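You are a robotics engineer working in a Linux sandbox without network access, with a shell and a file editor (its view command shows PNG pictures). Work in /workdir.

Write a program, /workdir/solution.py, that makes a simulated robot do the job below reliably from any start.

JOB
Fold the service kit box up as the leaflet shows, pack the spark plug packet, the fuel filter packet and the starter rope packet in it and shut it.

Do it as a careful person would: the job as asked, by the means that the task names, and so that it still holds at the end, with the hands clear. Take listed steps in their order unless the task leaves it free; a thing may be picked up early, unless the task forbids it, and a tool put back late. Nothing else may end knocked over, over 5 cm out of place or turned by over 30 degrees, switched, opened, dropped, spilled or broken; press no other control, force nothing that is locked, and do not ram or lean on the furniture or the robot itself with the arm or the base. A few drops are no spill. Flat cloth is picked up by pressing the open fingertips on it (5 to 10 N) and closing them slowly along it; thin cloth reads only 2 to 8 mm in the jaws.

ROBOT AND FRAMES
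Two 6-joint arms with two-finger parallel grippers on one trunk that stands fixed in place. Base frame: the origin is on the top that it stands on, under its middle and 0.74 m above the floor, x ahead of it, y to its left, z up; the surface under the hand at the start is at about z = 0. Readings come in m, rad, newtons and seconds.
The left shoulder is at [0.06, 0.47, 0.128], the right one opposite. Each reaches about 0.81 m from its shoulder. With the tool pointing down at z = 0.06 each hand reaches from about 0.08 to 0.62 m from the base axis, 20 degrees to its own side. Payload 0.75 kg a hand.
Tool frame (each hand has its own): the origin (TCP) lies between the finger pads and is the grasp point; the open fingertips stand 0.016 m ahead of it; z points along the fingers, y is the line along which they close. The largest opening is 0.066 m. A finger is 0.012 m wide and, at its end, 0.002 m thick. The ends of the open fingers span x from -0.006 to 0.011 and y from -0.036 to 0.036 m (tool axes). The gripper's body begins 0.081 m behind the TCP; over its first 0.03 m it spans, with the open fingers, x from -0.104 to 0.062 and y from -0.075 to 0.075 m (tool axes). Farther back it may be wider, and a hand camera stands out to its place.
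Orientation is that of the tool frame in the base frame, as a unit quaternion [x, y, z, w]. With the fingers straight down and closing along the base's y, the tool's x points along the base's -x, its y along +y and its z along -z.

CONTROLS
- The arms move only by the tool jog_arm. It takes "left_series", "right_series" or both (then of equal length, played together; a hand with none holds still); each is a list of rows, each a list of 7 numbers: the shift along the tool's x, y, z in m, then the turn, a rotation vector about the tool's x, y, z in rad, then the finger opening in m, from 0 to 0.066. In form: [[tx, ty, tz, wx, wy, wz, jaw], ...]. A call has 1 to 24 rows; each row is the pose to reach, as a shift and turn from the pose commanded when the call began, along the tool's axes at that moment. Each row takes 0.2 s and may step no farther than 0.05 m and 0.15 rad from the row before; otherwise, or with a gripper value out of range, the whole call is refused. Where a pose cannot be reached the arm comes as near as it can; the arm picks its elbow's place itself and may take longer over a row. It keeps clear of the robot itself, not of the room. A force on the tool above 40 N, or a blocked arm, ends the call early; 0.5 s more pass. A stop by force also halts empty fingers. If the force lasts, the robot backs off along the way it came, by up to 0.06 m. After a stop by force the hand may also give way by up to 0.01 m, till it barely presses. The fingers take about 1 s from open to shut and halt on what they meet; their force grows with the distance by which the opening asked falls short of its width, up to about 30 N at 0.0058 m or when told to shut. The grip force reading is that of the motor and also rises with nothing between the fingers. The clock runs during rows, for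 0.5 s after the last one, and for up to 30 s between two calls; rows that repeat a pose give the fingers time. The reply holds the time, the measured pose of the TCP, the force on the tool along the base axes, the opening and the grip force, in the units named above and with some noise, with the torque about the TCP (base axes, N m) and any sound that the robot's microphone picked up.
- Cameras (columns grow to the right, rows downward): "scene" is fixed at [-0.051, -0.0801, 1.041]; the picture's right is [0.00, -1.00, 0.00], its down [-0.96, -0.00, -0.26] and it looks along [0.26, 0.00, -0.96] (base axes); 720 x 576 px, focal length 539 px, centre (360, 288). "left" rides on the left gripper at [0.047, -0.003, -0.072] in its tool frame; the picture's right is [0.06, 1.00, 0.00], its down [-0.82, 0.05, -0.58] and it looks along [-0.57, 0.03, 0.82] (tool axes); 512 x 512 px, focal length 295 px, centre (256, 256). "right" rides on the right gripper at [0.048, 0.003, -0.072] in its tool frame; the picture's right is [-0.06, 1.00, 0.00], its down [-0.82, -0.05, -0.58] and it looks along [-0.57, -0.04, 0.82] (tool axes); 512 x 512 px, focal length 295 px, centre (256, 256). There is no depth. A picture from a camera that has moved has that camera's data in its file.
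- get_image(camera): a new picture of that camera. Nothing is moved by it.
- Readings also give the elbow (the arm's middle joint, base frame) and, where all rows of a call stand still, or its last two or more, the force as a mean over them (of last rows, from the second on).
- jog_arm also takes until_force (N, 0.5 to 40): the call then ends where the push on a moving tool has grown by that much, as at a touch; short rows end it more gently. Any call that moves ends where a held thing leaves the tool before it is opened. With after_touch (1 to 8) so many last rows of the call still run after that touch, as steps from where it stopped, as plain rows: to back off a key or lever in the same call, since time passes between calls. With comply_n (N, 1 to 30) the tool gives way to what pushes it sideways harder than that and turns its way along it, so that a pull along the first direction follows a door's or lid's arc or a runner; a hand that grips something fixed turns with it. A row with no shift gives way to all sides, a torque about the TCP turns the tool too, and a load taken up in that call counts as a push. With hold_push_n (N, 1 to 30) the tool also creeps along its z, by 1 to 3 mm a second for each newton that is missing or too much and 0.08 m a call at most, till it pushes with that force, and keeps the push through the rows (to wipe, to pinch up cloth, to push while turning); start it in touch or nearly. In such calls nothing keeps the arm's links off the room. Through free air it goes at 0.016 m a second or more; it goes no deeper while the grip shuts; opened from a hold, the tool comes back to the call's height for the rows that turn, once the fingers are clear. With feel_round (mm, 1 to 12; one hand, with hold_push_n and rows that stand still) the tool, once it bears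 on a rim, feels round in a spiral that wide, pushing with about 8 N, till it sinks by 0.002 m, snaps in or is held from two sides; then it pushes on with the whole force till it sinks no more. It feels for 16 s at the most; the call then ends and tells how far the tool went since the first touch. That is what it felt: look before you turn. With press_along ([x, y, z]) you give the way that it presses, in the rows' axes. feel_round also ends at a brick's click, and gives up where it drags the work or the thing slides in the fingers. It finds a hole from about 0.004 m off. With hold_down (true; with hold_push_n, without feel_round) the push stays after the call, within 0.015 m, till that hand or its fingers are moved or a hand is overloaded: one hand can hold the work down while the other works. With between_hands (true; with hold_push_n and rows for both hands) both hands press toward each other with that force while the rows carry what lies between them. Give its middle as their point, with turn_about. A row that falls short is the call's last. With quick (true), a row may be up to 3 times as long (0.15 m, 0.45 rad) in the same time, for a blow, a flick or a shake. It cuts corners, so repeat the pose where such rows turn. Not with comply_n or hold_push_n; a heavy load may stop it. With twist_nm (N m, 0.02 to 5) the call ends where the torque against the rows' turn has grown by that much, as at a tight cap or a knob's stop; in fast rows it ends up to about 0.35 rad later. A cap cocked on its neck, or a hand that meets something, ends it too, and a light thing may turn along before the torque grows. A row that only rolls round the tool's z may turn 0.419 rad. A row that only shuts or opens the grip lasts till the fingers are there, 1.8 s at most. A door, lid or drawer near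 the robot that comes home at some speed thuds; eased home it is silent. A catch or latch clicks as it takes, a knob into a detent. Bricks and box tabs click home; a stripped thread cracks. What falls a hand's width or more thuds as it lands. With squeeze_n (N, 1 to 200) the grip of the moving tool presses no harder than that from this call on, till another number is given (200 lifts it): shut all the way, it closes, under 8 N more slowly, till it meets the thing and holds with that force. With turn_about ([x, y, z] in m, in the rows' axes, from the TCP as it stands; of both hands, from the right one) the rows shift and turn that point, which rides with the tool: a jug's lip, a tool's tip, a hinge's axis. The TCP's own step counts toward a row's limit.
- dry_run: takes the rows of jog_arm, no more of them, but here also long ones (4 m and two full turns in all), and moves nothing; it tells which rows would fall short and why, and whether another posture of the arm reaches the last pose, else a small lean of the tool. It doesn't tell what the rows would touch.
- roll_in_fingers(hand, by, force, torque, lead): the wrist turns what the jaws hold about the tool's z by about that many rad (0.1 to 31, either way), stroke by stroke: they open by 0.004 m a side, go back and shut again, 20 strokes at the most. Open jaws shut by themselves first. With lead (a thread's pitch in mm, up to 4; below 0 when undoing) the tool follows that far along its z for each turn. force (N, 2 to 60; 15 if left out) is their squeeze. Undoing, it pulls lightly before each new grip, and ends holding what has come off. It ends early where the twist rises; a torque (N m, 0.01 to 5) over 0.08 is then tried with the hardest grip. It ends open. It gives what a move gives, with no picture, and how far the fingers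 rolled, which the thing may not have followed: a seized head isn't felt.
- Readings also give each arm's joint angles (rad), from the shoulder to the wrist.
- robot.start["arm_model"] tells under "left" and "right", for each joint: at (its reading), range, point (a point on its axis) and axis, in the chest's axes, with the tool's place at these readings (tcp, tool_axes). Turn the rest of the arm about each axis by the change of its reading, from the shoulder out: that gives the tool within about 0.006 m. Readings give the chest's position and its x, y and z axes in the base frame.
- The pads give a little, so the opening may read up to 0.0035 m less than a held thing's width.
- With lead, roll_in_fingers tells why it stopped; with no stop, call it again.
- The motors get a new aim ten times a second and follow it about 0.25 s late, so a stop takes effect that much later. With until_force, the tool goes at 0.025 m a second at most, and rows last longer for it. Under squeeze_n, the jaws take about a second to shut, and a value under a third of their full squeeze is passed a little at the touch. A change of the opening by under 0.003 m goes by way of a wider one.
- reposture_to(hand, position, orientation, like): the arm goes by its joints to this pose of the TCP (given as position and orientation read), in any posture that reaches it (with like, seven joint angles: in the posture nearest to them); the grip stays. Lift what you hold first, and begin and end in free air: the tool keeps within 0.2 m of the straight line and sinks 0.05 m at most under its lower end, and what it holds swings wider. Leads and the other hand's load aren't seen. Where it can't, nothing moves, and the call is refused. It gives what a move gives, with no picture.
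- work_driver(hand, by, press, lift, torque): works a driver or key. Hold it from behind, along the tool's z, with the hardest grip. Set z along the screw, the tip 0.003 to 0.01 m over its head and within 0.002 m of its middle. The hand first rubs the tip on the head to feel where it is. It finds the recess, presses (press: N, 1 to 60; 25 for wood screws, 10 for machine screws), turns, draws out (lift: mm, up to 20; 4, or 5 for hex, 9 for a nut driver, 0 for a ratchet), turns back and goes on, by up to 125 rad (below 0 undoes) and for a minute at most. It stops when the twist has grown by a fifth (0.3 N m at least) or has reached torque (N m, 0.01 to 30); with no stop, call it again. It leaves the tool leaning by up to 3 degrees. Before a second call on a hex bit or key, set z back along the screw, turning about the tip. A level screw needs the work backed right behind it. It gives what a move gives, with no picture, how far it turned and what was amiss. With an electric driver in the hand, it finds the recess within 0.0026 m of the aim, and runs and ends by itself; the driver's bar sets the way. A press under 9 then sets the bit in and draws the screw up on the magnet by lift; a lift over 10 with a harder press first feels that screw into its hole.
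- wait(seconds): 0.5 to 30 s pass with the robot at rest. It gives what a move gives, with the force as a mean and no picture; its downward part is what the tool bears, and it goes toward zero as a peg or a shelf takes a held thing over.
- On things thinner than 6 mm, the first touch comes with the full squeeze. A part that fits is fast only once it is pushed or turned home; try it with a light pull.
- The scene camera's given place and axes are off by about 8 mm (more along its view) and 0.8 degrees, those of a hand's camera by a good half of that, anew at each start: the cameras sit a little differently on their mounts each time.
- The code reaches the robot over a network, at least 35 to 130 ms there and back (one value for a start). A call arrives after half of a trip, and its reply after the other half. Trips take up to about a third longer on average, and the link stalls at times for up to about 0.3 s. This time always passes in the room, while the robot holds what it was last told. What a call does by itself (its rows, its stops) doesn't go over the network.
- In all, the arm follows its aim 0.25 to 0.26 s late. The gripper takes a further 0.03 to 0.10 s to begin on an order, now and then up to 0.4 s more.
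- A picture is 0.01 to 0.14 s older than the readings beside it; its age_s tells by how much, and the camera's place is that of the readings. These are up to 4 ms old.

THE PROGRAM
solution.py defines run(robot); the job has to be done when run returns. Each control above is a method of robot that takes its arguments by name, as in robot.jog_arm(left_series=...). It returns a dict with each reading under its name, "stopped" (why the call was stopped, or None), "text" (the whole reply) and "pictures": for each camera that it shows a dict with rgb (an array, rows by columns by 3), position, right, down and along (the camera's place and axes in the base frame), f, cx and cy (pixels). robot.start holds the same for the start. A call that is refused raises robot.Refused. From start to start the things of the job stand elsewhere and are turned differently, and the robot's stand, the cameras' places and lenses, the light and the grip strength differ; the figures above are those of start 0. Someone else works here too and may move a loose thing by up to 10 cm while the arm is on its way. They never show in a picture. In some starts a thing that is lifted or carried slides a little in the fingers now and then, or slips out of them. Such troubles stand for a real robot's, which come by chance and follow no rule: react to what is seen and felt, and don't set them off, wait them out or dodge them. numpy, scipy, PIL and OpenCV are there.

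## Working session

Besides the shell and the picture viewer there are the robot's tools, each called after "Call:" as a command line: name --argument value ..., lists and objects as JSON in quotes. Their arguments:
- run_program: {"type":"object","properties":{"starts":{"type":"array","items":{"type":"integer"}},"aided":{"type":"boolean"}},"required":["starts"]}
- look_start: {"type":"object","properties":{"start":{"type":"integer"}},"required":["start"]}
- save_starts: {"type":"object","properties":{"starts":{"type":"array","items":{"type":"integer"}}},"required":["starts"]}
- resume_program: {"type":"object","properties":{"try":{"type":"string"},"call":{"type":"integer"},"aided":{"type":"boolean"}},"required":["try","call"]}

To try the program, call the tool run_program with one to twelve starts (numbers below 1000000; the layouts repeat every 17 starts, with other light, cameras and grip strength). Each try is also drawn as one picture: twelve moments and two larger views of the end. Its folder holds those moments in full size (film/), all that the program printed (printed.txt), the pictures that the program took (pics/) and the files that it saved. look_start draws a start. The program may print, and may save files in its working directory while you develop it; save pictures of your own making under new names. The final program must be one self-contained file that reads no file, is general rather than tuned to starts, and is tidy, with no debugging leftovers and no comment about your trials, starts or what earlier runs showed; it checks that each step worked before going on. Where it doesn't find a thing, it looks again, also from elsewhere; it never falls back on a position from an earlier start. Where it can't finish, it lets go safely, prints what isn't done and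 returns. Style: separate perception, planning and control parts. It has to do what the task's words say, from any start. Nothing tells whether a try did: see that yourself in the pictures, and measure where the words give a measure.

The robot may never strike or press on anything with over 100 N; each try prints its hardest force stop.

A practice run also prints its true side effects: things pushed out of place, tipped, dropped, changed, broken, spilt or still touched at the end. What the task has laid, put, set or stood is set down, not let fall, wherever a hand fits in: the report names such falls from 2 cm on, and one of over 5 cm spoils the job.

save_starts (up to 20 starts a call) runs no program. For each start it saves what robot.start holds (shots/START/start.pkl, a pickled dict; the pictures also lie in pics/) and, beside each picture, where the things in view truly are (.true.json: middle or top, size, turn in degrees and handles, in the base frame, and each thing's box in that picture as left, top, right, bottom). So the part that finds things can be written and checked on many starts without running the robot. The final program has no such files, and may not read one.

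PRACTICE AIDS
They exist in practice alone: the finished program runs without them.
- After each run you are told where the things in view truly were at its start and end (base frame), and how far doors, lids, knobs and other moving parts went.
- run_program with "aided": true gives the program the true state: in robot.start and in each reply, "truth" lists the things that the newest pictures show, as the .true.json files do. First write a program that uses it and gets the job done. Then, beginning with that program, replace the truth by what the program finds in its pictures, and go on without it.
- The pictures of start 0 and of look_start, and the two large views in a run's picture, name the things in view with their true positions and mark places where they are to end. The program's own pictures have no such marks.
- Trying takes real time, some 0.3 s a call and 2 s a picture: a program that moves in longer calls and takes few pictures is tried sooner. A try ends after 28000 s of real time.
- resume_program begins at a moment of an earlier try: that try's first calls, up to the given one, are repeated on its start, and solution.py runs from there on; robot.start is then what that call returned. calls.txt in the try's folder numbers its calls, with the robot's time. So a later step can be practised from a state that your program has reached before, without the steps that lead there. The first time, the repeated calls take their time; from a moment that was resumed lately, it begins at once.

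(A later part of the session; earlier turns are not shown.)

```bash
cd /workdir; cat src/50_servo.py; cat dev/d.py
```

```text
# ======================================================================================
# Control: the arms
# ======================================================================================


class Trouble(Exception):
    """A step did not work."""


class NoWay(Trouble):
    """A free move was not made, for want of room."""


class Moved(Trouble):
    """The carton is not where the step was planned for."""


class Stuck(Exception):
    """Trying again is of no use."""


class Arm:
    """One arm's latest readings, its last command, and a learnt model of how it trails commands."""

    def __init__(self, hand):
        self.hand = hand
        self.command, self.jaw_command = None, JAW_OPEN
        self.exact = False              # whether the command is known, not guessed
        self.heading = np.zeros(6)
        self.aim = None                 # the last waypoint that was asked for
        # per joint: lag by friction (rad) and sag per unit of gravity torque (rad per N m)
        self.trail = np.array([[2.4, 0], [17.5, -3.6], [7, -1.9], [2, -20], [3, -16], [4, 0]]) / 1000
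        self.trail_spread = np.array([np.diag([a, b]) ** 2.0 for a, b in
                                      np.array([[1, 0], [3, 0.5], [2, 0.5], [1, 8], [1, 6], [1.5, 0]]) / 1000])

    def read(self, reply):
        self.read_pose = pose(reply[self.hand + "_position"],
                              Rotation.from_quat(reply[self.hand + "_orientation"]).as_matrix())
        self.read_joints = np.delete(reply[self.hand + "_joint angles"], 2)
        self.jaw = reply[self.hand + "_grip_width"]
        self.force = np.array(reply[self.hand + "_contact_force"])

    def lead(self, joints, heading):
        """How far the command must lie beyond joints for the arm to get there."""
        return self.trail[:, 0] * heading + self.trail[:, 1] * gravity_torque(self.hand, joints)

    def learn(self, moving):
        """Refine the trailing model, or else the guess at the command, from where the joints that were moving have come to rest."""
        lag = solve_joints(self.hand, self.command) - self.read_joints
        if not self.exact:
            self.command = forward(self.hand, self.read_joints + np.where(moving, self.lead(self.read_joints, self.heading), lag))
            return
        for j, terms in enumerate(np.column_stack([self.heading, gravity_torque(self.hand, self.read_joints)])):
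            if moving[j]:
                gain = self.trail_spread[j] @ terms / (terms @ self.trail_spread[j] @ terms + 0.002 ** 2)
                self.trail[j] += gain * np.clip(lag[j] - terms @ self.trail[j], -0.006, 0.006)
                self.trail_spread[j] -= np.outer(gain, terms @ self.trail_spread[j])


class Servo:
    """Moves the true tool poses along given paths, allowing for joint offsets, friction and sag."""

    ROWS = 24
    SAFE_READING = 34       # N; the robot stops at 40

    def __init__(self, robot, estimator):
        self.robot, self.estimator = robot, estimator
        self.arms = {hand: Arm(hand) for hand in HANDS}
        self.clicks = 0
        self.carrying = False       # otherwise it is no harm when card slides out of the fingers
        self._read(robot.start)
        for hand in HANDS:
            self.guess_command(hand)

    def _read(self, reply):
        self.reply = reply
        self.clicks += str(reply.get("heard")).count("click")
        for arm in self.arms.values():
            arm.read(reply)

    def guess_command(self, hand):
        """The command of an arm that was told to stay where it was, and has since sagged until friction held it."""
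        arm = self.arms[hand]
        sag = arm.lead(arm.read_joints, 0)
        lead = np.sign(sag) * np.maximum(np.abs(sag) - arm.trail[:, 0], 0)
        arm.command, arm.exact = forward(hand, arm.read_joints + lead), False

    def joints(self, hand):
        return solve_joints(hand, self.tool(hand))

    def tool(self, hand):
        arm = self.arms[hand]
        return self.estimator.corrected(hand, arm.read_joints, arm.read_pose)

    def view(self, camera, picture=None):
        picture = picture or self.robot.get_image(camera=camera)["pictures"][camera]
        if camera == "scene":
            return View(camera, picture)
        arm = self.arms[camera]
        return View(camera, picture, arm.read_joints, arm.read_pose)

    def wait(self, seconds):
        self._read(self.robot.wait(seconds=seconds))

    def synchronise(self, hand):
        """Rows count from the commanded pose, which a stop leaves unknown; naming a pose outright, in free air, mends that."""
        arm = self.arms[hand]
        if arm.exact:
            return
        self.guess_command(hand)
        T = raised(arm.command, 0.004)
        try:
            self._read(self.robot.reposture_to(hand=hand, position=T[:3, 3].tolist(), like=np.insert(arm.read_joints, 2, 0).tolist(),
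                                               orientation=Rotation.from_matrix(T[:3, :3]).as_quat().tolist()))
            arm.command, arm.exact = T, True
        except self.robot.Refused:
            pass

    def _targets(self, hand, path, onward):
        """Commanded poses, jaw openings and joint headings that make the arm pass through path."""
        arm, offsets, rows = self.arms[hand], self.estimator.offsets(hand), []
        before = anchor = solve_joints(hand, arm.aim.pose) - offsets if onward else arm.read_joints
        heading = arm.heading
        for joints, jaw, force in path:
            yielding, joints = joint_yield(hand, joints, force), joints - offsets
            change = joints - anchor
            moving = np.abs(change) > 0.0012
            heading, anchor = np.where(moving, np.sign(change), heading), np.where(moving, joints, anchor)
            if np.abs(joints - before).max() < 1e-5:
                heading = np.where(np.abs(yielding) > 0.002, np.sign(yielding), heading)
            if force.any():
                shares = np.linspace(1, 0.3, 15)
                readings = np.linalg.norm(np.outer(shares, force) + friction_force(hand, joints, heading), axis=1)
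                yielding = yielding * shares[np.argmin(np.maximum(readings, self.SAFE_READING))]
            rows.append((forward(hand, joints + arm.lead(joints, heading) + yielding), jaw, heading, np.abs(change) > 0.004))
            before = joints
        return rows

    def _play(self, targets, options):
        """Send the targets, cut into rows of allowed length, in as few calls as may be."""
        commands, rows = {hand: self.arms[hand].command for hand in targets}, []
        for k in range(max(map(len, targets.values()))):
            due = {hand: path[min(k, len(path) - 1)] for hand, path in targets.items()}
            steps = np.array([pose_step(commands[hand], due[hand][0]) for hand in due])
            parts = int((np.linalg.norm(steps.reshape(-1, 2, 3), axis=2) / [0.048, 0.145]).max()) + 1
            rows += [{hand: (blend(commands[hand], target[0], (i + 1) / parts), *target[1:3]) for hand, target in due.items()}
                     for i in range(parts)]
            commands = {hand: target[0] for hand, target in due.items()}
        while rows:
            batch, rows = rows[:self.ROWS], rows[self.ROWS:]
            self._read(self.robot.jog_arm(**options, **{
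                hand + "_series": [[*pose_step(self.arms[hand].command, row[hand][0]).tolist(), float(row[hand][1])] for row in batch]
                for hand in targets}))
            for hand, row in batch[-1].items():
                self.arms[hand].command, self.arms[hand].jaw_command, self.arms[hand].heading = row
            stop = self.reply["stopped"] or next((key for key in self.reply if "out of reach" in key), None)
            if stop:
                for hand in targets:
                    self.guess_command(hand)
                if "left the tool" not in stop or self.carrying:
                    raise Trouble("the arm %s" % stop)
                rows = batch[min(int(re.search(r"row (\d+)", stop).group(1)), len(batch)) - 1:] + rows

    def follow(self, paths, free=False, onward=False, **options):
        """Play {hand: [(true joint angles, jaw, force to exert), ...]}, one entry a row; free says that nothing is touched."""
        targets = {hand: self._targets(hand, path, onward) for hand, path in paths.items()}
        for hand, path in paths.items():
            self.arms[hand].aim = Waypoint(forward(hand, path[-1][0]), *path[-1][1:])
        self._play(targets, options)
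        if free:
            for hand, rows in targets.items():
                self.arms[hand].learn(rows[-1][3])

    def straight(self, hand, waypoints, step=0.02, turn=0.1, start=None):
        """Rows along straight tool moves through waypoints."""
        last, path = start or Waypoint(self.tool(hand), self.arms[hand].jaw_command), []
        for point in waypoints:
            point = Waypoint(*point)
            point = point._replace(jaw=last.jaw if point.jaw is None else point.jaw)
            move = pose_step(last.pose, point.pose)
            n = max(1, int(np.ceil(max(np.linalg.norm(move[:3]) / step, np.linalg.norm(move[3:]) / turn,
                                       abs(point.jaw - last.jaw) / 0.012, np.linalg.norm(point.force - last.force) / 6))))
            path += [(solve_joints(hand, blend(last.pose, point.pose, t)), last.jaw + t * (point.jaw - last.jaw),
                      last.force + t * (point.force - last.force)) for t in np.arange(1, n + 1) / n]
            last = point
        return path

    def move(self, hand, waypoints, step=0.02, turn=0.1, free=False, onward=False, braced=False, **options):
        """onward goes on from the last waypoint, not from where the tool is; braced has the other hand, which is
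        pressing down, push against this one's sideways forces."""
        paths = {hand: self.straight(hand, waypoints, step, turn, self.arms[hand].aim if onward else None)}
        if braced:
            T, jaw, _ = self.arms[OTHER[hand]].aim
            paths[OTHER[hand]] = [(solve_joints(OTHER[hand], T), jaw, bracing(force)) for _, _, force in paths[hand]]
        self.follow(paths, free, onward, **options)

    def grip(self, hand, jaw, **options):
        arm = self.arms[hand]
        self._play({hand: [(arm.command, jaw, arm.heading)] * 2}, options)


# dev wrapper round Job: logs against the truth, saves views and snapshots
import sys,pickle,os,time,glob,traceback
import core
from core import *
np.set_printoptions(precision=0,suppress=True,linewidth=250)
SHORT=lambda k:''.join(w[0] for w in k.split()).upper() if ' ' in k else k
class Proxy:
    def __init__(s,r,n=0):
        s._r=r; s.start=r.start; s.Refused=r.Refused; s.n=n; s.t=0; s.truth={}; s.log=open('log.pkl','ab'); s.take(r.start)
    def take(s,r):
        s.t=r.get('t',s.t)
        for t in r.get('truth') or []: s.truth[t['name'].replace('service kit box ','').replace('lid wing','wing').replace('lid flap','flap')]=dict(t,n=s.n)
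    def __getattr__(s,name):
        def f(**k):
            s.n+=1
            try: r=getattr(s._r,name)(**k)
            except s.Refused as e: print('   [%d] REFUSED'%s.n,name,str(e)[:150]); raise
            s.take(r)
            for key in r:
                if not key.startswith(('left_','right_','chest','stopped')) and 'joints allow' not in key and 'stops so far' not in key and key not in('text','t','truth','pictures','taken'): print('   [%d]'%s.n,key[:150],str(r[key])[:100])
            if r['stopped']: print('   [%d] STOP'%s.n,r['stopped'][:110])
            pickle.dump((s.n,name,k,{a:b for a,b in r.items() if a not in('pictures','text')}),s.log); s.log.flush()
            return r
        return f
class D(Job):
    def __init__(s,robot,snap=None):
        st=pickle.load(open('/workdir/runs/%s/snap%d.pkl'%snap,'rb')) if snap else None
        s.r=Proxy(robot,st['n'] if st else 0)
        if st: s.r.start=dict(s.r.start,pictures={})
        Job.__init__(s,s.r); s.resumed=bool(st)
        if st:
            s.estimator.__dict__.update(st['E']); s.room.__dict__.update(st['room']); s.r.truth=st['truth']; s.servo.clicks=st['clicks']
            for h in HANDS: s.servo.arms[h].__dict__.update(st['arms'][h])
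            s.__dict__.update(st['job']); s.views={c:View(c,*a) for c,a in st['views'].items()}
    def pack(s,v):
        g=v.given; return dict(rgb=v.rgb,position=g[:3,3],right=g[:3,0],down=g[:3,1],along=g[:3,2],f=v.f,cx=v.centre[0]+.5,cy=v.centre[1]+.5),v.joints,v.tool
    def snap(s):
        pickle.dump(dict(n=s.r.n,E=s.estimator.__dict__,room=s.room.__dict__,truth=s.r.truth,clicks=s.servo.clicks,arms={h:s.servo.arms[h].__dict__ for h in HANDS},
            job={k:v for k,v in s.__dict__.items() if k not in('r','estimator','room','servo','planner','views','resumed')},views={c:s.pack(s.views[c]) for c in HANDS}),open('snap%d.pkl'%s.r.n,'wb'))
    def say(s,*a): print('%d t%d c%d'%(s.r.n,s.r.t,time.process_time()),*a,flush=True)
    def get_bearings(s):
        if s.resumed: return
        Job.get_bearings(s); T=s.r.truth; e=lambda p,k:(np.array(p[:2])-T[k]['centre'][:2])*1e3 if k in T and p is not None else None
        s.say('BEARINGS box',s.place*[1e3,1e3,1/DEG],s.err(),'leaf',e(s.room.leaflet,'box leaflet'),*[(k[:4],(p.place[:2]*1e3).round().tolist(),str(e(p.place,k+' packet'))) for k,p in s.room.packets.items()],'tips',*[p*1e3 for p in s.room.trinkets])
    def err(s):
        b=s.r.truth.get('service kit box'); return b and 'e%s'%(Planner.moves(np.array([*b['centre'][:2],b['yaw']*DEG]),s.place)*[1e3,1e3,1/DEG])+(' tilt%d'%b['tilt'] if b['tilt']>2 else '')
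    def folds(s):
        T=s.r.truth; out=[]
        for k,a in s.angles.items():
            t=T.get(k,{}).get('now'); a=a/DEG
            if abs(a)>2.5 or abs(t or 0)>2.5: out.append('%s%.0f'%(SHORT(k),a)+('' if t is None or abs(t-a)<2.5 else '(%s%.0f)'%('' if T[k]['n']==s.r.n else '~',t)))
        return ' '.join(out)
    def see(s,cam):
        v=Job.see(s,cam); cv2.imwrite('c%03d_%s.jpg'%(s.r.n,cam),v.rgb[:,:,::-1],[1,95]); p=s.pack(v); p[0].pop('rgb')
        pickle.dump(dict(p=p,cam=cam,E=s.estimator.__dict__,truth=s.r.truth),open('w%03d.pkl'%s.r.n,'wb')); return v
    def look(s,cam,scans=None):
        f=Job.look(s,cam,scans)
        d=pickle.load(open('w%03d.pkl'%s.r.n,'rb')); d.update(scans=scans); pickle.dump(d,open('w%03d.pkl'%s.r.n,'wb'))
        if not f: s.say('   look failed',cam,list(scans or ''))
        elif f.unseen: s.say('   unseen',f.unseen)
        return f
    def next_step(s):
        s.snap(); Job.next_step(s)
    def perform(s,step,st):
        n=s.r.n
        try: Job.perform(s,step,st)
        finally: s.say(step.kind.upper(),SHORT(step.panel),'@%d'%n,st.hand[0],'%.2f/%.2f'%(st.score,st.stroke.cost),'->',s.folds(),s.err())
    def slide(s,goal):
        s.say('SLIDE',s.place*[1e3,1e3,1/DEG],'->',s.planner.places[goal]*[1e3,1e3,1/DEG]); Job.slide(s,goal)
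    def _drag(s,hand,handle,route):
        Job._drag(s,hand,handle,route); s.say('   drag',hand[0],'pinch'*handle.pinch,s.place*[1e3,1e3,1/DEG])
    def _transfer(s,name,hand,start,goal,width,arrived):
        n=s.r.n; Job._transfer(s,name,hand,start,goal,width,arrived); p=s.packed.get(name) or s.room.packets.get(name); t=s.r.truth.get(name+' packet')
        s.say('CARRY',name,'@%d'%n,hand[0],'lean%.0f'%(np.arccos(-start[2,2])/DEG),start[:2,3]*1e3,'->','in'*(name in s.packed),p.place*[1e3,1e3,1/DEG],t and (s.packet(name).place[:2]-t['centre'][:2])*1e3)
    def sight_packet(s,name):
        s.say('   sight',name); Job.sight_packet(s,name)
    def find_carton(s,*a):
        n=s.r.n; Job.find_carton(s,*a)
        if s.r.n>n+1: s.say('   found carton',s.err())
def go(robot,snap=None,cls=D):
    core.Job=lambda r:cls(r,snap)
    try: core.run(robot)
    except Exception: print(traceback.format_exc()[-1500:])
```

Call:
run_program --starts '[4,0,6]' --aided true

```text
start 4: the program ran to its end; ended at 1196 s after 541 calls; force stops 5, the hardest at 40 N; side effects: none; picture: runs/065_start4/film.png
truly, at the start (base frame, m): service kit box middle [0.214, -0.144, 0.002], turned -38.0 degrees; spark plug packet middle [0.087, 0.098, 0.01], turned 172.0 degrees; service kit box inside top [0.215, -0.143, 0.003], turned -38.0 degrees; fuel filter packet middle [0.237, 0.162, 0.01], turned 120.0 degrees; starter rope packet middle [0.677, 0.152, 0.009], turned 20.0 degrees; service kit box right back ear middle [0.36, -0.153, 0.002], turned to 0.0 degrees (shut 90.0, open 0.0); service kit box right side middle [0.308, -0.219, 0.002], turned to 0.0 degrees (shut 90.0, open 0.0); box leaflet middle [0.549, -0.132, 0.133], turned -105.0 degrees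; service kit box right lid wing middle [0.404, -0.081, 0.002], turned to 0.0 degrees (shut 90.0, open 0.0); service kit box lid flap middle [0.363, 0.044, 0.002], turned to 0.0 degrees (shut 90.0, open 0.0); service kit box right front ear middle [0.253, -0.287, 0.002], turned to -0.0 degrees (shut 90.0, open 0.0); service kit box back wall middle [0.267, -0.077, 0.002], turned to -0.0 degrees (shut 90.0, open 0.0); service kit box left lid wing middle [0.232, 0.055, 0.002], turned to 0.0 degrees (shut 90.0, open 0.0); service kit box lid middle [0.316, -0.015, 0.002], turned to -0.0 degrees (shut 90.0, open 0.0); service kit box front wall middle [0.16, -0.211, 0.002], turned to -0.0 degrees (shut 90.0, open 0.0); service kit box wall top middle [0.144, -0.232, 0.002], turned to -0.0 degrees (shut 90.0, open 0.0)
truly, at the end (base frame, m): service kit box middle [0.256, -0.072, 0.002], turned 6.0 degrees; spark plug packet middle [0.324, 0.534, 0.01], turned -179.0 degrees; service kit box inside top [0.256, -0.07, 0.003], turned 6.0 degrees; fuel filter packet middle [0.411, 0.443, 0.01], turned 30.0 degrees; starter rope packet middle [0.326, 0.442, 0.009], turned 10.0 degrees; yellow spray tip middle [0.22, 0.43, 0.008], turned -95.0 degrees; red spray tip middle [0.18, 0.35, 0.008], turned -83.0 degrees; service kit box wall top middle [0.266, -0.162, 0.042], turned to 27.9 degrees (shut 90.0, open 0.0); service kit box inner wall middle [0.264, -0.143, 0.056], turned to 71.2 degrees (shut 90.0, open 0.0); service kit box lid flap middle [0.229, 0.168, 0.002], turned to 0.1 degrees (shut 90.0, open 0.0); service kit box front wall middle [0.265, -0.147, 0.02], turned to 51.6 degrees (shut 90.0, open 0.0); service kit box left front ear middle [0.194, -0.14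, 0.027], turned to 84.3 degrees (shut 90.0, open 0.0); service kit box right lid wing middle [0.346, 0.108, 0.002], turned to 0.2 degrees (shut 90.0, open 0.0); service kit box lid middle [0.238, 0.093, 0.002], turned to -0.0 degrees (shut 90.0, open 0.0); service kit box left side middle [0.159, -0.082, 0.025], turned to 86.2 degrees (shut 90.0, open 0.0)
truly, parts that move: service kit box right back ear turns from 90 (shut) to 0 (open) degrees: 0 at the start, -32.5 to 160.4 on the way, 82.1 at the end; service kit box right side turns from 90 (shut) to 0 (open) degrees: 0 at the start, 0 to 149.2 on the way, 79.5 at the end; service kit box right lid wing turns from 90 (shut) to 0 (open) degrees: 0 at the start, 0 to 0.2 on the way, 0.2 at the end; service kit box lid flap turns from 90 (shut) to 0 (open) degrees: 0 at the start, 0 to 0.2 on the way, 0.1 at the end; service kit box right front ear turns from 90 (shut) to 0 (open) degrees: -0 at the start, -32.5 to 160.3 on the way, 82.8 at the end; service kit box back wall turns from 90 (shut) to 0 (open) degrees: -0 at the start, -2 to 3.2 on the way, 0 at the end; service kit box left lid wing turns from 90 (shut) to 0 (open) degrees: 0 at the start, 0 to 0.2 on the way, 0.2 at the end; service kit box lid turns from 90 (shut) to 0 (open) degrees: -0 at the start, -0.1 to 1.4 on the way, -0 at the end
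easured one.
385 t889 c87    look failed right []
393 t904 c88    unseen {'front wall', 'inner wall'}
395 t908 c89 FOLD IW @387 r 0.62/0.12 -> FW42(46) WT68(18) IW18(69) LS86 LFE84 LBE81(76) RS79 RFE83 RBE83 e[ 2. -4. -1.]
399 t917 c89    look failed left []
   [409] STOP stopped in row 3 (right hand): the force on the tool passed its limit at 40 N (the readings are from after the
418 t949 c91 ROLL IW @406 r 0.99/0.12 -> FW83(52) WT7(18) IW7(69) LS86 LFE84 LBE79(76) RS79 RFE83 RBE83 e[ 2. -3. -0.]
Trying again, as the arm stopped in row 3 (right hand): the force on the tool passed its limit at 40 N (the readings are from after the stop); the commanded pose is now the measured one.
435 t987 c93    unseen {'inner wall'}
438 t995 c94 FOLD IW @429 r 0.66/0.02 -> FW90(41) WT-1(~18) IW0(69) LS86 LFE84 LBE77(73) RS79 RFE82 RBE83 e[ 2. -3. -1.]
441 t1003 c95    look failed right []
449 t1020 c96    unseen {'front wall', 'inner wall'}
451 t1023 c96    unseen {'front wall', 'inner wall'}
454 t1032 c97    unseen {'front wall', 'inner wall'}
456 t1036 c97    unseen {'front wall', 'inner wall'}
456 t1036 c97 FOLD IW @443 r 0.94/0.12 -> FW90(40) WT24(~18) IW20(69) LS85 LFE83 LBE76(73) RS80 RFE82 RBE83 e[ 3. -4. -1.]
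465 t1053 c98    look failed right []
   [469] STOP stopped in row 16 (right hand): the force on the tool passed its limit at 40 N (the readings are from after th
475 t1068 c99    look failed right ['front wall', 'inner wall']
478 t1076 c100    unseen {'front wall', 'inner wall'}
480 t1081 c101    unseen {'front wall', 'inner wall'}
483 t1088 c101 ROLL IW @467 r 0.69/0.10 -> FW88(51) WT90(19) IW90(69) LS86 LFE84 LBE75 RS79 RFE82 RBE84 e[ 2. -3. -1.]
Trying again, as the arm stopped in row 16 (right hand): the force on the tool passed its limit at 40 N (the readings are from after the stop); the commanded pose is now the measured one.
494 t1113 c103    look failed right []
501 t1123 c104 LATCH IW @496 r 0.90/0.00 -> FW53(40) WT32(~15) IW22(61) LS86 LFE84 LBE74 RS79 RFE83 RBE83 e[ 2. -3. -0.]
505 t1131 c105    look failed left []
512 t1140 c106    look failed right []
524 t1163 c108 ROLL IW @514 r 0.68/0.27 -> FW44(52) WT82(28) IW22(71) LS88 LFE90(84) LBE75 RS82 RFE91(83) RBE83 e[ 4. -3. -1.]
528 t1172 c108    look failed left []
535 t1180 c109    look failed right []
Giving up, as inner wall has been tried too often.
Not done: folding the box up, packing the starter rope packet, packing the fuel filter packet, packing the spark plug packet, shutting the box.

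start 0: the program ran to its end; ended at 800 s after 357 calls; force stops 1, the hardest at 40 N; side effects: kit box is still touched; picture: runs/065_start0/film.png
truly, at the start (base frame, m): service kit box middle [0.088, -0.216, 0.002], turned -149.0 degrees; spark plug packet middle [0.183, 0.001, 0.01], turned -55.0 degrees; service kit box inside top [0.089, -0.217, 0.003], turned -149.0 degrees; fuel filter packet middle [0.273, -0.101, 0.01], turned 14.0 degrees; starter rope packet middle [0.484, 0.134, 0.009], turned -99.0 degrees; service kit box left front ear middle [0.145, -0.078, 0.002], turned to -0.0 degrees (shut 90.0, open 0.0); service kit box left side middle [0.191, -0.153, 0.002], turned to 0.0 degrees (shut 90.0, open 0.0); service kit box lid flap middle [0.214, -0.421, 0.002], turned to 0.0 degrees (shut 90.0, open 0.0); service kit box left lid wing middle [0.269, -0.302, 0.002], turned to 0.0 degrees (shut 90.0, open 0.0); service kit box lid middle [0.174, -0.357, 0.002], turned to -0.0 degrees (shut 90.0, open 0.0); service kit box left back ear middle [0.235, -0.225, 0.002], turned to 0.0 degrees (shut 90.0, open 0.0); box leaflet middle [0.521, -0.185, 0.133], turned -80.0 degrees; service kit box back wall middle [0.133, -0.288, 0.002], turned to -0.0 degrees (shut 90.0, open 0.0); service kit box front wall middle [0.044, -0.143, 0.002], turned to -0.0 degrees (shut 90.0, open 0.0); service kit box wall top middle [0.03, -0.12, 0.002], turned to -0.0 degrees (shut 90.0, open 0.0); service kit box inner wall middle [0.016, -0.097, 0.002], turned to -0.0 degrees (shut 90.0, open 0.0)
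truly, at the end (base frame, m): service kit box middle [0.294, 0.125, 0.001], turned 149.0 degrees; spark plug packet middle [0.416, 0.439, 0.01], turned -1.0 degrees; service kit box inside top [0.293, 0.123, 0.003], turned 149.0 degrees; fuel filter packet middle [0.327, 0.532, 0.01], turned 0.0 degrees; starter rope packet middle [0.327, 0.44, 0.009], turned 180.0 degrees; service kit box right back ear middle [0.2, 0.11, 0.027], turned to 83.0 degrees (shut 90.0, open 0.0); service kit box back wall middle [0.25, 0.052, 0.002], turned to 0.1 degrees (shut 90.0, open 0.0); service kit box right side middle [0.21, 0.176, 0.025], turned to 85.5 degrees (shut 90.0, open 0.0); service kit box inner wall middle [0.33, 0.185, 0.055], turned to 70.8 degrees (shut 90.0, open 0.0); service kit box left back ear middle [0.324, 0.035, 0.027], turned to 84.2 degrees (shut 90.0, open 0.0); service kit box right front ear middle [0.266, 0.213, 0.027], turned to 83.9 degrees (shut 90.0, open 0.0); service kit box wall top middle [0.341, 0.202, 0.042], turned to 33.3 degrees (shut 90.0, open 0.0); service kit box front wall middle [0.333, 0.19, 0.02], turned to 51.8 degrees (shut 90.0, open 0.0); service kit box left side middle [0.378, 0.074, 0.025], turned to 84.8 degrees (shut 90.0, open 0.0); service kit box left front ear middle [0.385, 0.141, 0.028], turned to 83.3 degrees (shut 90.0, open 0.0); service kit box lid middle [0.208, -0.016, 0.002], turned to 0.1 degrees (shut 90.0, open 0.0)
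truly, parts that move: service kit box left front ear turns from 90 (shut) to 0 (open) degrees: -0 at the start, -44.7 to 154 on the way, 83.3 at the end; service kit box left side turns from 90 (shut) to 0 (open) degrees: 0 at the start, 0 to 152 on the way, 84.8 at the end; service kit box lid flap turns from 90 (shut) to 0 (open) degrees: 0 at the start, 0 to 0.2 on the way, 0.2 at the end; service kit box left lid wing turns from 90 (shut) to 0 (open) degrees: 0 at the start, 0 to 0.3 on the way, 0.3 at the end; service kit box lid turns from 90 (shut) to 0 (open) degrees: -0 at the start, -0.2 to 1.7 on the way, 0.1 at the end; service kit box left back ear turns from 90 (shut) to 0 (open) degrees: 0 at the start, -44.7 to 159.9 on the way, 84.2 at the end; service kit box back wall turns from 90 (shut) to 0 (open) degrees: -0 at the start, -2.3 to 1.4 on the way, 0.1 at the end; service kit box front wall turns from 90 (shut) to 0 (open) degrees: -0 at the start, -2.5 to 91 on the way, 51.8 at the end
 l 0.52/0.00 -> FW48 WT31 IW23 LS84 LFE82 LBE85 RS86 RFE83 RBE83 e[2. 0. 1.]
   [308] STOP stopped in row 8 (left hand): the held thing left the tool; the commanded pose is now the measured one
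315 t732 c67    unseen {'inner wall', 'front wall'}
317 t735 c68    look failed left ['front wall', 'inner wall']
321 t743 c68    unseen {'inner wall', 'front wall'}
323 t749 c69    look failed left ['front wall', 'inner wall']
324 t749 c69 ROLL IW @305 l 0.66/0.12 -> FW88(52) WT89(33) IW89(71) LS84 LFE87(83) LBE85 RS89(86) RFE88(84) RBE83 e[ 1. -2.  1.]
334 t767 c71    look failed left []
341 t778 c72 LATCH IW @336 l 0.91/0.00 -> FW42(52) WT72(33) IW44(71) LS83 LFE87(83) LBE84 RS90(86) RFE88(84) RBE83 e[ 2. -0.  0.]
345 t785 c73    look failed right []
352 t795 c74    look failed left []
   [355] REFUSED jog_arm -0.0020000000000000018 is not a number from 0 to 0.066
357 t799 c75 ROLL IW @354 l 0.69/0.12 -> FW44(52) WT71(33) IW42(71) LS84 LFE87(83) LBE84 RS89(86) RFE90(84) RBE83 e[ 3.  1. -0.]
~~~~~~^^^^^^^^^^^^^^^^^^^^^^^^^^^^^^^^^
  File "/workdir/dev/core.py", line 2264, in _roll
    self.play(hand, legs["reach"])
    ~~~~~~~~~^^^^^^^^^^^^^^^^^^^^^
  File "/workdir/dev/core.py", line 1957, in play
    self.servo.move(hand, placed(self.carton, waypoints), step, 0.14, braced=braced, **options)
    ~~~~~~~~~~~~~~~^^^^^^^^^^^^^^^^^^^^^^^^^^^^^^^^^^^^^^^^^^^^^^^^^^^^^^^^^^^^^^^^^^^^^^^^^^^^
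  File "/workdir/dev/core.py", line 1889, in move
    self.follow(paths, free, onward, **options)
    ~~~~~~~~~~~^^^^^^^^^^^^^^^^^^^^^^^^^^^^^^^^
  File "/workdir/dev/core.py", line 1863, in follow
    self._play(targets, options)
    ~~~~~~~~~~^^^^^^^^^^^^^^^^^^
  File "/workdir/dev/core.py", line 1845, in _play
    self._read(self.robot.jog_arm(**options, **{
               ~~~~~~~~~~~~~~~~~~^^^^^^^^^^^^^^^
        hand + "_series": [[*pose_step(self.arms[hand].command, row[hand][0]).tolist(), float(row[hand][1])] for row in batch]
        ^^^^^^^^^^^^^^^^^^^^^^^^^^^^^^^^^^^^^^^^^^^^^^^^^^^^^^^^^^^^^^^^^^^^^^^^^^^^^^^^^^^^^^^^^^^^^^^^^^^^^^^^^^^^^^^^^^^^^^
        for hand in targets}))
        ^^^^^^^^^^^^^^^^^^^^^
  File "/workdir/dev/d.py", line 16, in f
    try: r=getattr(s._r,name)(**k)
           ~~~~~~~~~~~~~~~~~~^^^^^
           ~~~~~~~~~~~~^^
Refused: -0.0020000000000000018 is not a number from 0 to 0.066

start 6: the program ran to its end; ended at 1319 s after 575 calls; force stops 3, the hardest at 40 N; side effects: none; picture: runs/065_start6/film.png
truly, at the start (base frame, m): service kit box middle [0.194, -0.173, 0.002], turned 145.0 degrees; spark plug packet middle [0.295, 0.129, 0.01], turned -70.0 degrees; service kit box inside top [0.193, -0.174, 0.003], turned 145.0 degrees; fuel filter packet middle [0.094, 0.074, 0.01], turned -139.0 degrees; starter rope packet middle [0.344, 0.038, 0.009], turned -102.0 degrees; service kit box left front ear middle [0.343, -0.171, 0.002], turned to -0.0 degrees (shut 90.0, open 0.0); service kit box left side middle [0.292, -0.242, 0.002], turned to 0.0 degrees (shut 90.0, open 0.0); service kit box front wall middle [0.243, -0.103, 0.002], turned to -0.0 degrees (shut 90.0, open 0.0); service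 kit box wall top middle [0.259, -0.081, 0.002], turned to -0.0 degrees (shut 90.0, open 0.0); service kit box inner wall middle [0.274, -0.06, 0.002], turned to -0.0 degrees (shut 90.0, open 0.0); service kit box left back ear middle [0.243, -0.311, 0.002], turned to 0.0 degrees (shut 90.0, open 0.0); service kit box back wall middle [0.145, -0.242, 0.002], turned to -0.0 degrees (shut 90.0, open 0.0); box leaflet middle [0.571, -0.111, 0.133], turned -82.0 degrees; service kit box right front ear middle [0.146, -0.032, 0.002], turned to -0.0 degrees (shut 90.0, open 0.0); service kit box right side middle [0.096, -0.103, 0.002], turned to 0.0 degrees (shut 90.0, open 0.0); service kit box left lid wing middle [0.186, -0.373, 0.002], turned to 0.0 degrees (shut 90.0, open 0.0)
truly, at the end (base frame, m): service kit box middle [0.231, -0.055, 0.002], turned -141.0 degrees; spark plug packet middle [0.276, -0.024, 0.013], turned 129.0 degrees; service kit box inside top [0.232, -0.057, 0.003], turned -141.0 degrees; fuel filter packet middle [0.194, -0.086, 0.013], turned -51.0 degrees; starter rope packet middle [0.237, -0.054, 0.012], turned 128.0 degrees; yellow spray tip middle [0.22, 0.43, 0.008], turned -95.0 degrees; red spray tip middle [0.18, 0.35, 0.008], turned -83.0 degrees; service kit box right lid wing middle [0.215, -0.183, 0.092], turned to 89.3 degrees (shut 90.0, open 0.0); service kit box lid flap middle [0.292, -0.132, 0.154], turned to 64.7 degrees (shut 90.0, open 0.0); service kit box lid middle [0.297, -0.138, 0.087], turned to 42.8 degrees (shut 90.0, open 0.0); service kit box right back ear middle [0.214, -0.146, 0.025], turned to 85.4 degrees (shut 90.0, open 0.0); service kit box back wall middle [0.281, -0.118, 0.016], turned to 39.1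 degrees (shut 90.0, open 0.0); service kit box right side middle [0.156, -0.116, 0.025], turned to 89.6 degrees (shut 90.0, open 0.0); service kit box left lid wing middle [0.359, -0.067, 0.092], turned to 89.3 degrees (shut 90.0, open 0.0)
truly, parts that move: service kit box left front ear turns from 90 (shut) to 0 (open) degrees: -0 at the start, -45.3 to 159.6 on the way, 89.6 at the end; service kit box left side turns from 90 (shut) to 0 (open) degrees: 0 at the start, 0 to 152.5 on the way, 89.4 at the end; service kit box front wall turns from 90 (shut) to 0 (open) degrees: -0 at the start, -0.8 to 91.1 on the way, 89.4 at the end; service kit box wall top turns from 90 (shut) to 0 (open) degrees: -0 at the start, -0.6 to 97.5 on the way, 91.4 at the end; service kit box inner wall turns from 90 (shut) to 0 (open) degrees: -0 at the start, -0 to 110.6 on the way, 87.7 at the end; service kit box left back ear turns from 90 (shut) to 0 (open) degrees: 0 at the start, -45.2 to 160.4 on the way, 86.3 at the end; service kit box back wall turns from 90 (shut) to 0 (open) degrees: -0 at the start, -2.5 to 90.6 on the way, 39.1 at the end; service kit box right front ear turns from 90 (shut) to 0 (open) degrees: -0 at the start, -55.6 to 153 on the way, 89.6 at the end
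rce on the tool passed its limit at 40 N (the readings are from after the
369 t844 c76 LIFT LW @361 r 0.91/0.00 -> FW90 WT87 IW93 LS88 LFE84(~90) LBE86 RS87 RFE85(90) RBE83 e[-0. -1. -1.]
Trying again, as the arm stopped in row 9 (right hand): the force on the tool passed its limit at 40 N (the readings are from after the stop); the commanded pose is now the measured one.
385 t876 c78 LIFT LW @379 r 0.91/0.00 -> FW90 WT87 IW92 LS89 LFE84(~90) LBE86 LW27 RS88 RFE85(90) RBE83 e[-0. -1.  0.]
393 t899 c81 FOLD LW @388 r 0.88/0.10 -> FW90 WT87 IW92 LS89 LFE84(~90) LBE86 LW90 RS88 RFE85(90) RBE83 e[ 1. -1.  0.]
408 t930 c84 LIFT RW @402 r 0.86/0.00 -> FW89 WT89 IW91 LS89 LFE84(~90) LBE86 LW90 RS89 RFE84(~90) RBE84 RW16 e[ 2.  0. -0.]
415 t946 c85 FOLD RW @410 r 1.00/0.00 -> FW89 WT89 IW91 LS89 LFE83(~90) LBE86 LW90 RS89 RFE84(90) RBE84 RW91 e[ 2.  0. -1.]
432 t982 c87 LIFT flap @424 r 0.54/0.15 -> FW89 WT89 IW91 LS89 LFE83(~90) LBE86 LW89 RS89 RFE84(90) RBE84 RW92 e[ 1. -0. -0.]
442 t1005 c88 LIFT flap @434 r 0.65/0.15 -> FW89 WT89 IW91 LS89 LFE83(~90) LBE87 LW89 RS89 RFE84(90) RBE84 RW92 e[ 0. -1.  0.]
452 t1028 c90 LIFT flap @444 r 0.60/0.29 -> FW89 WT89 IW91 LS89 LFE83(~90) LBE86 LW89 RS89 RFE84(90) RBE84 RW92 e[ 0. -1. -1.]
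460 t1047 c91 LIFT flap @454 r 0.68/0.15 -> FW89 WT89 IW91 LS89 LFE83(~90) LBE86 LW89 RS90 RFE84(90) RBE84 RW92 e[ 0. -1. -1.]
468 t1063 c93 LIFT flap @462 r 0.70/0.29 -> FW89 WT89 IW91 LS89 LFE83(~90) LBE86 LW89 RS90 RFE84(90) RBE84 RW92 e[ 1. -1. -1.]
476 t1079 c94 LIFT flap @470 r 0.82/0.29 -> FW89 WT89 IW91 flap38 LS89 LFE83(~90) LBE86 LW89 RS90 RFE84(90) RBE84 RW92 e[-0. -2. -1.]
490 t1107 c96 FOLD flap @485 r 0.73/0.04 -> FW89 WT90(87) IW91 flap59 LS88 LFE84(~90) LBE85 LW90 RS90 RFE84(~90) RBE84 RW92 e[ 0. -2. -1.]
491 t1110 c98 SLIDE [ 221.   45. -171.] -> [ 220.  -60. -140.]
499 t1135 c99    drag r pinch [ 221.  -61. -140.]
517 t1177 c101 PINCH BW @509 r 0.94/0.00 -> FW89 WT84(87) IW95(92) BW35 flap58 LS89 LFE81(~90) LBE86 LW90 RS90 RFE86(~90) RBE85 RW91 e[ 0. -1.  0.]
532 t1217 c103 CARRY starter rope @524 l lean16 [326. 448.] -> in [ -7.   4. -91.] [0. 0.]
544 t1245 c105 CARRY fuel filter @535 l lean16 [420. 445.] -> in [ 48.   1. -90.] [-0. -0.]
557 t1277 c106 CARRY spark plug @549 l lean0 [326. 531.] -> in [-56.   4. -90.] [ 1. -0.]
573 t1310 c109 SHUT lid @564 r 0.62/0.03 -> FW89 WT87(91) IW93(88) BW91 lid87(57) flap88(80) LS89 LFE83(90) LBE86 LW90 RS89 RFE84(~90) RBE85 RW90 e[ 1. -1. -1.]
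The box is folded, packed and shut.
```

```bash
cd /workdir; cat runs/065_start6/printed.txt | cut -c1-200 | head -70
```

```text
6 t6 c3    look failed scene []
35 t81 c14 BEARINGS box [ 193. -173.  145.] e[-1.  0. -0.] leaf [ 1. -2.] ('fuel', [93.0, 72.0], '[-1. -2.]') ('spar', [299.0, 129.0], '[ 4. -0.]') ('star', [346.0, 34.0], '[ 2. -4.]') tips [224. 432.
46 t109 c15 CARRY starter rope @38 l lean0 [345.  41.] ->  [326. 442.  -0.] [5. 1.]
56 t131 c16 CARRY fuel filter @48 l lean0 [96. 78.] ->  [414. 444. 179.] [ 5. -0.]
66 t151 c17    sight spark plug
69 t153 c18 CARRY spark plug @58 l lean0 [298. 125.] ->  [327. 527.  64.] [8. 1.]
82 t180 c20 LIFT LS @76 r 0.92/0.00 -> LS6 e[-0. -0.  0.]
   [87] STOP stopped in row 21 (right hand): the force on the tool passed its limit at 40 N (the readings are from after th
93 t204 c23    unseen {'left front ear', 'left side', 'left back ear'}
95 t210 c24    unseen {'left front ear', 'left side', 'left back ear'}
97 t215 c24 FOLD LS @85 r 1.01/0.03 -> LS76 LFE-14 LBE-14 e[-1. -1. -0.]
Trying again, as the arm stopped in row 21 (right hand): the force on the tool passed its limit at 40 N (the readings are from after the stop); the commanded pose is now the measured one.
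112 t247 c26 FOLD LS @107 r 1.08/0.00 -> LS84 LFE-35 LBE-34 e[-0. -1. -0.]
129 t288 c28 LIFT RS @123 r 0.75/0.13 -> LS85 LFE-35 LBE-34 e[ 1. -1. -0.]
137 t305 c30 LIFT RS @131 r 0.89/0.13 -> LS85 LFE-36 LBE-34 RS26 e[ 0. -1.  0.]
   [151] STOP stopped in row 20 (right hand): the force on the tool passed its limit at 40 N (the readings are from after th
157 t355 c32    unseen {'right front ear', 'right back ear', 'right side'}
159 t359 c32    look failed right ['right side', 'right back ear', 'right front ear']
162 t363 c33 FOLD RS @149 r 0.59/0.13 -> LS85 LFE-35 LBE-35 RS75(78) RFE-15 RBE-3(-16) e[-1.  0.  0.]
Trying again, as the arm stopped in row 20 (right hand): the force on the tool passed its limit at 40 N (the readings are from after the stop); the commanded pose is now the measured one.
180 t406 c35    unseen {'right front ear', 'right back ear', 'right side'}
182 t410 c36 FOLD RS @175 r 0.94/0.10 -> LS85 LFE-35 LBE-35 RS86 RFE-35 RBE-35 e[-1. -1. -1.]
200 t452 c41 PINCH RBE @192 r 1.00/0.00 -> LS85 LFE-35 LBE-35 RS86 RFE-35 RBE84 e[-0.  0. -0.]
210 t478 c44 PINCH LBE @202 r 0.99/0.00 -> LS84 LFE-35 LBE85 RS86 RFE-35 RBE85 e[-0. -1. -1.]
211 t481 c53 SLIDE [ 197. -165.  147.] -> [ 240.   40. -170.]
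218 t509 c54    drag r pinch [ 232.    2. -178.]
226 t526 c56    drag l pinch [ 238.   40. -170.]
244 t567 c60 PINCH LFE @236 l 1.00/0.00 -> LS85 LFE85 LBE86 RS85 RFE-35 RBE84 e[ 1. -1. -1.]
261 t609 c62 PINCH RFE @253 l 0.88/0.10 -> LS85 LFE84 LBE86 RS87 RFE81 RBE83 e[ 2. -2. -1.]
278 t648 c64 LIFT IW @272 l 1.00/0.00 -> WT6 IW7 LS86 LFE85 LBE86 RS86 RFE81 RBE83 e[ 3.  0. -1.]
294 t686 c66 FOLD IW @288 l 0.76/0.12 -> FW69(48) WT8(47) IW8(11) LS85 LFE84 LBE86 RS85 RFE82 RBE84 e[ 2. -3.  0.]
302 t706 c67    unseen {'front wall', 'inner wall'}
304 t711 c68 FOLD IW @296 l 0.99/0.12 -> FW37 WT34(41) IW17(9) LS85 LFE84 LBE86 RS84 RFE81 RBE84 e[ 1. -0.  0.]
   [318] STOP stopped in row 10 (left hand): the held thing left the tool; the commanded pose is now the measured one
325 t758 c70 ROLL IW @315 l 0.82/0.12 -> FW59(51) WT65(55) IW23(45) LS86 LFE88(84) LBE86 RS88 RFE88(84) RBE84 e[1. 5. 0.]
330 t767 c71    look failed right []
344 t793 c72 ROLL IW @337 l 0.81/0.12 -> FW89 WT86(77) IW93(102) LS88 LFE85(90) LBE86 RS86 RFE85(90) RBE85 e[ 2.  0. -0.]
   [348] heard click, click
351 t807 c74 LATCH IW @346 l 0.94/0.04 -> FW89 WT84(87) IW96(92) LS89 LFE84(90) LBE85 RS86(89) RFE85(90) RBE85 e[2. 0. 0.]
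   [363] STOP stopped in row 9 (right hand): the force on the tool passed its limit at 40 N (the readings are from after the
369 t844 c76 LIFT LW @361 r 0.91/0.00 -> FW90 WT87 IW93 LS88 LFE84(~90) LBE86 RS87 RFE85(90) RBE83 e[-0. -1. -1.]
Trying again, as the arm stopped in row 9 (right hand): the force on the tool passed its limit at 40 N (the readings are from after the stop); the commanded pose is now the measured one.
385 t876 c78 LIFT LW @379 r 0.91/0.00 -> FW90 WT87 IW92 LS89 LFE84(~90) LBE86 LW27 RS88 RFE85(90) RBE83 e[-0. -1.  0.]
393 t899 c81 FOLD LW @388 r 0.88/0.10 -> FW90 WT87 IW92 LS89 LFE84(~90) LBE86 LW90 RS88 RFE85(90) RBE83 e[ 1. -1.  0.]
408 t930 c84 LIFT RW @402 r 0.86/0.00 -> FW89 WT89 IW91 LS89 LFE84(~90) LBE86 LW90 RS89 RFE84(~90) RBE84 RW16 e[ 2.  0. -0.]
415 t946 c85 FOLD RW @410 r 1.00/0.00 -> FW89 WT89 IW91 LS89 LFE83(~90) LBE86 LW90 RS89 RFE84(90) RBE84 RW91 e[ 2.  0. -1.]
432 t982 c87 LIFT flap @424 r 0.54/0.15 -> FW89 WT89 IW91 LS89 LFE83(~90) LBE86 LW89 RS89 RFE84(90) RBE84 RW92 e[ 1. -0. -0.]
442 t1005 c88 LIFT flap @434 r 0.65/0.15 -> FW89 WT89 IW91 LS89 LFE83(~90) LBE87 LW89 RS89 RFE84(90) RBE84 RW92 e[ 0. -1.  0.]
452 t1028 c90 LIFT flap @444 r 0.60/0.29 -> FW89 WT89 IW91 LS89 LFE83(~90) LBE86 LW89 RS89 RFE84(90) RBE84 RW92 e[ 0. -1. -1.]
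460 t1047 c91 LIFT flap @454 r 0.68/0.15 -> FW89 WT89 IW91 LS89 LFE83(~90) LBE86 LW89 RS90 RFE84(90) RBE84 RW92 e[ 0. -1. -1.]
468 t1063 c93 LIFT flap @462 r 0.70/0.29 -> FW89 WT89 IW91 LS89 LFE83(~90) LBE86 LW89 RS90 RFE84(90) RBE84 RW92 e[ 1. -1. -1.]
476 t1079 c94 LIFT flap @470 r 0.82/0.29 -> FW89 WT89 IW91 flap38 LS89 LFE83(~90) LBE86 LW89 RS90 RFE84(90) RBE84 RW92 e[-0. -2. -1.]
490 t1107 c96 FOLD flap @485 r 0.73/0.04 -> FW89 WT90(87) IW91 flap59 LS88 LFE84(~90) LBE85 LW90 RS90 RFE84(~90) RBE84 RW92 e[ 0. -2. -1.]
491 t1110 c98 SLIDE [ 221.   45. -171.] -> [ 220.  -60. -140.]
499 t1135 c99    drag r pinch [ 221.  -61. -140.]
517 t1177 c101 PINCH BW @509 r 0.94/0.00 -> FW89 WT84(87) IW95(92) BW35 flap58 LS89 LFE81(~90) LBE86 LW90 RS90 RFE86(~90) RBE85 RW91 e[ 0. -1.  0.]
532 t1217 c103 CARRY starter rope @524 l lean16 [326. 448.] -> in [ -7.   4. -91.] [0. 0.]
544 t1245 c105 CARRY fuel filter @535 l lean16 [420. 445.] -> in [ 48.   1. -90.] [-0. -0.]
557 t1277 c106 CARRY spark plug @549 l lean0 [326. 531.] -> in [-56.   4. -90.] [ 1. -0.]
573 t1310 c109 SHUT lid @564 r 0.62/0.03 -> FW89 WT87(91) IW93(88) BW91 lid87(57) flap88(80) LS89 LFE83(90) LBE86 LW90 RS89 RFE84(~90) RBE85 RW90 e[ 1. -1. -1.]
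The box is folded, packed and shut.
```

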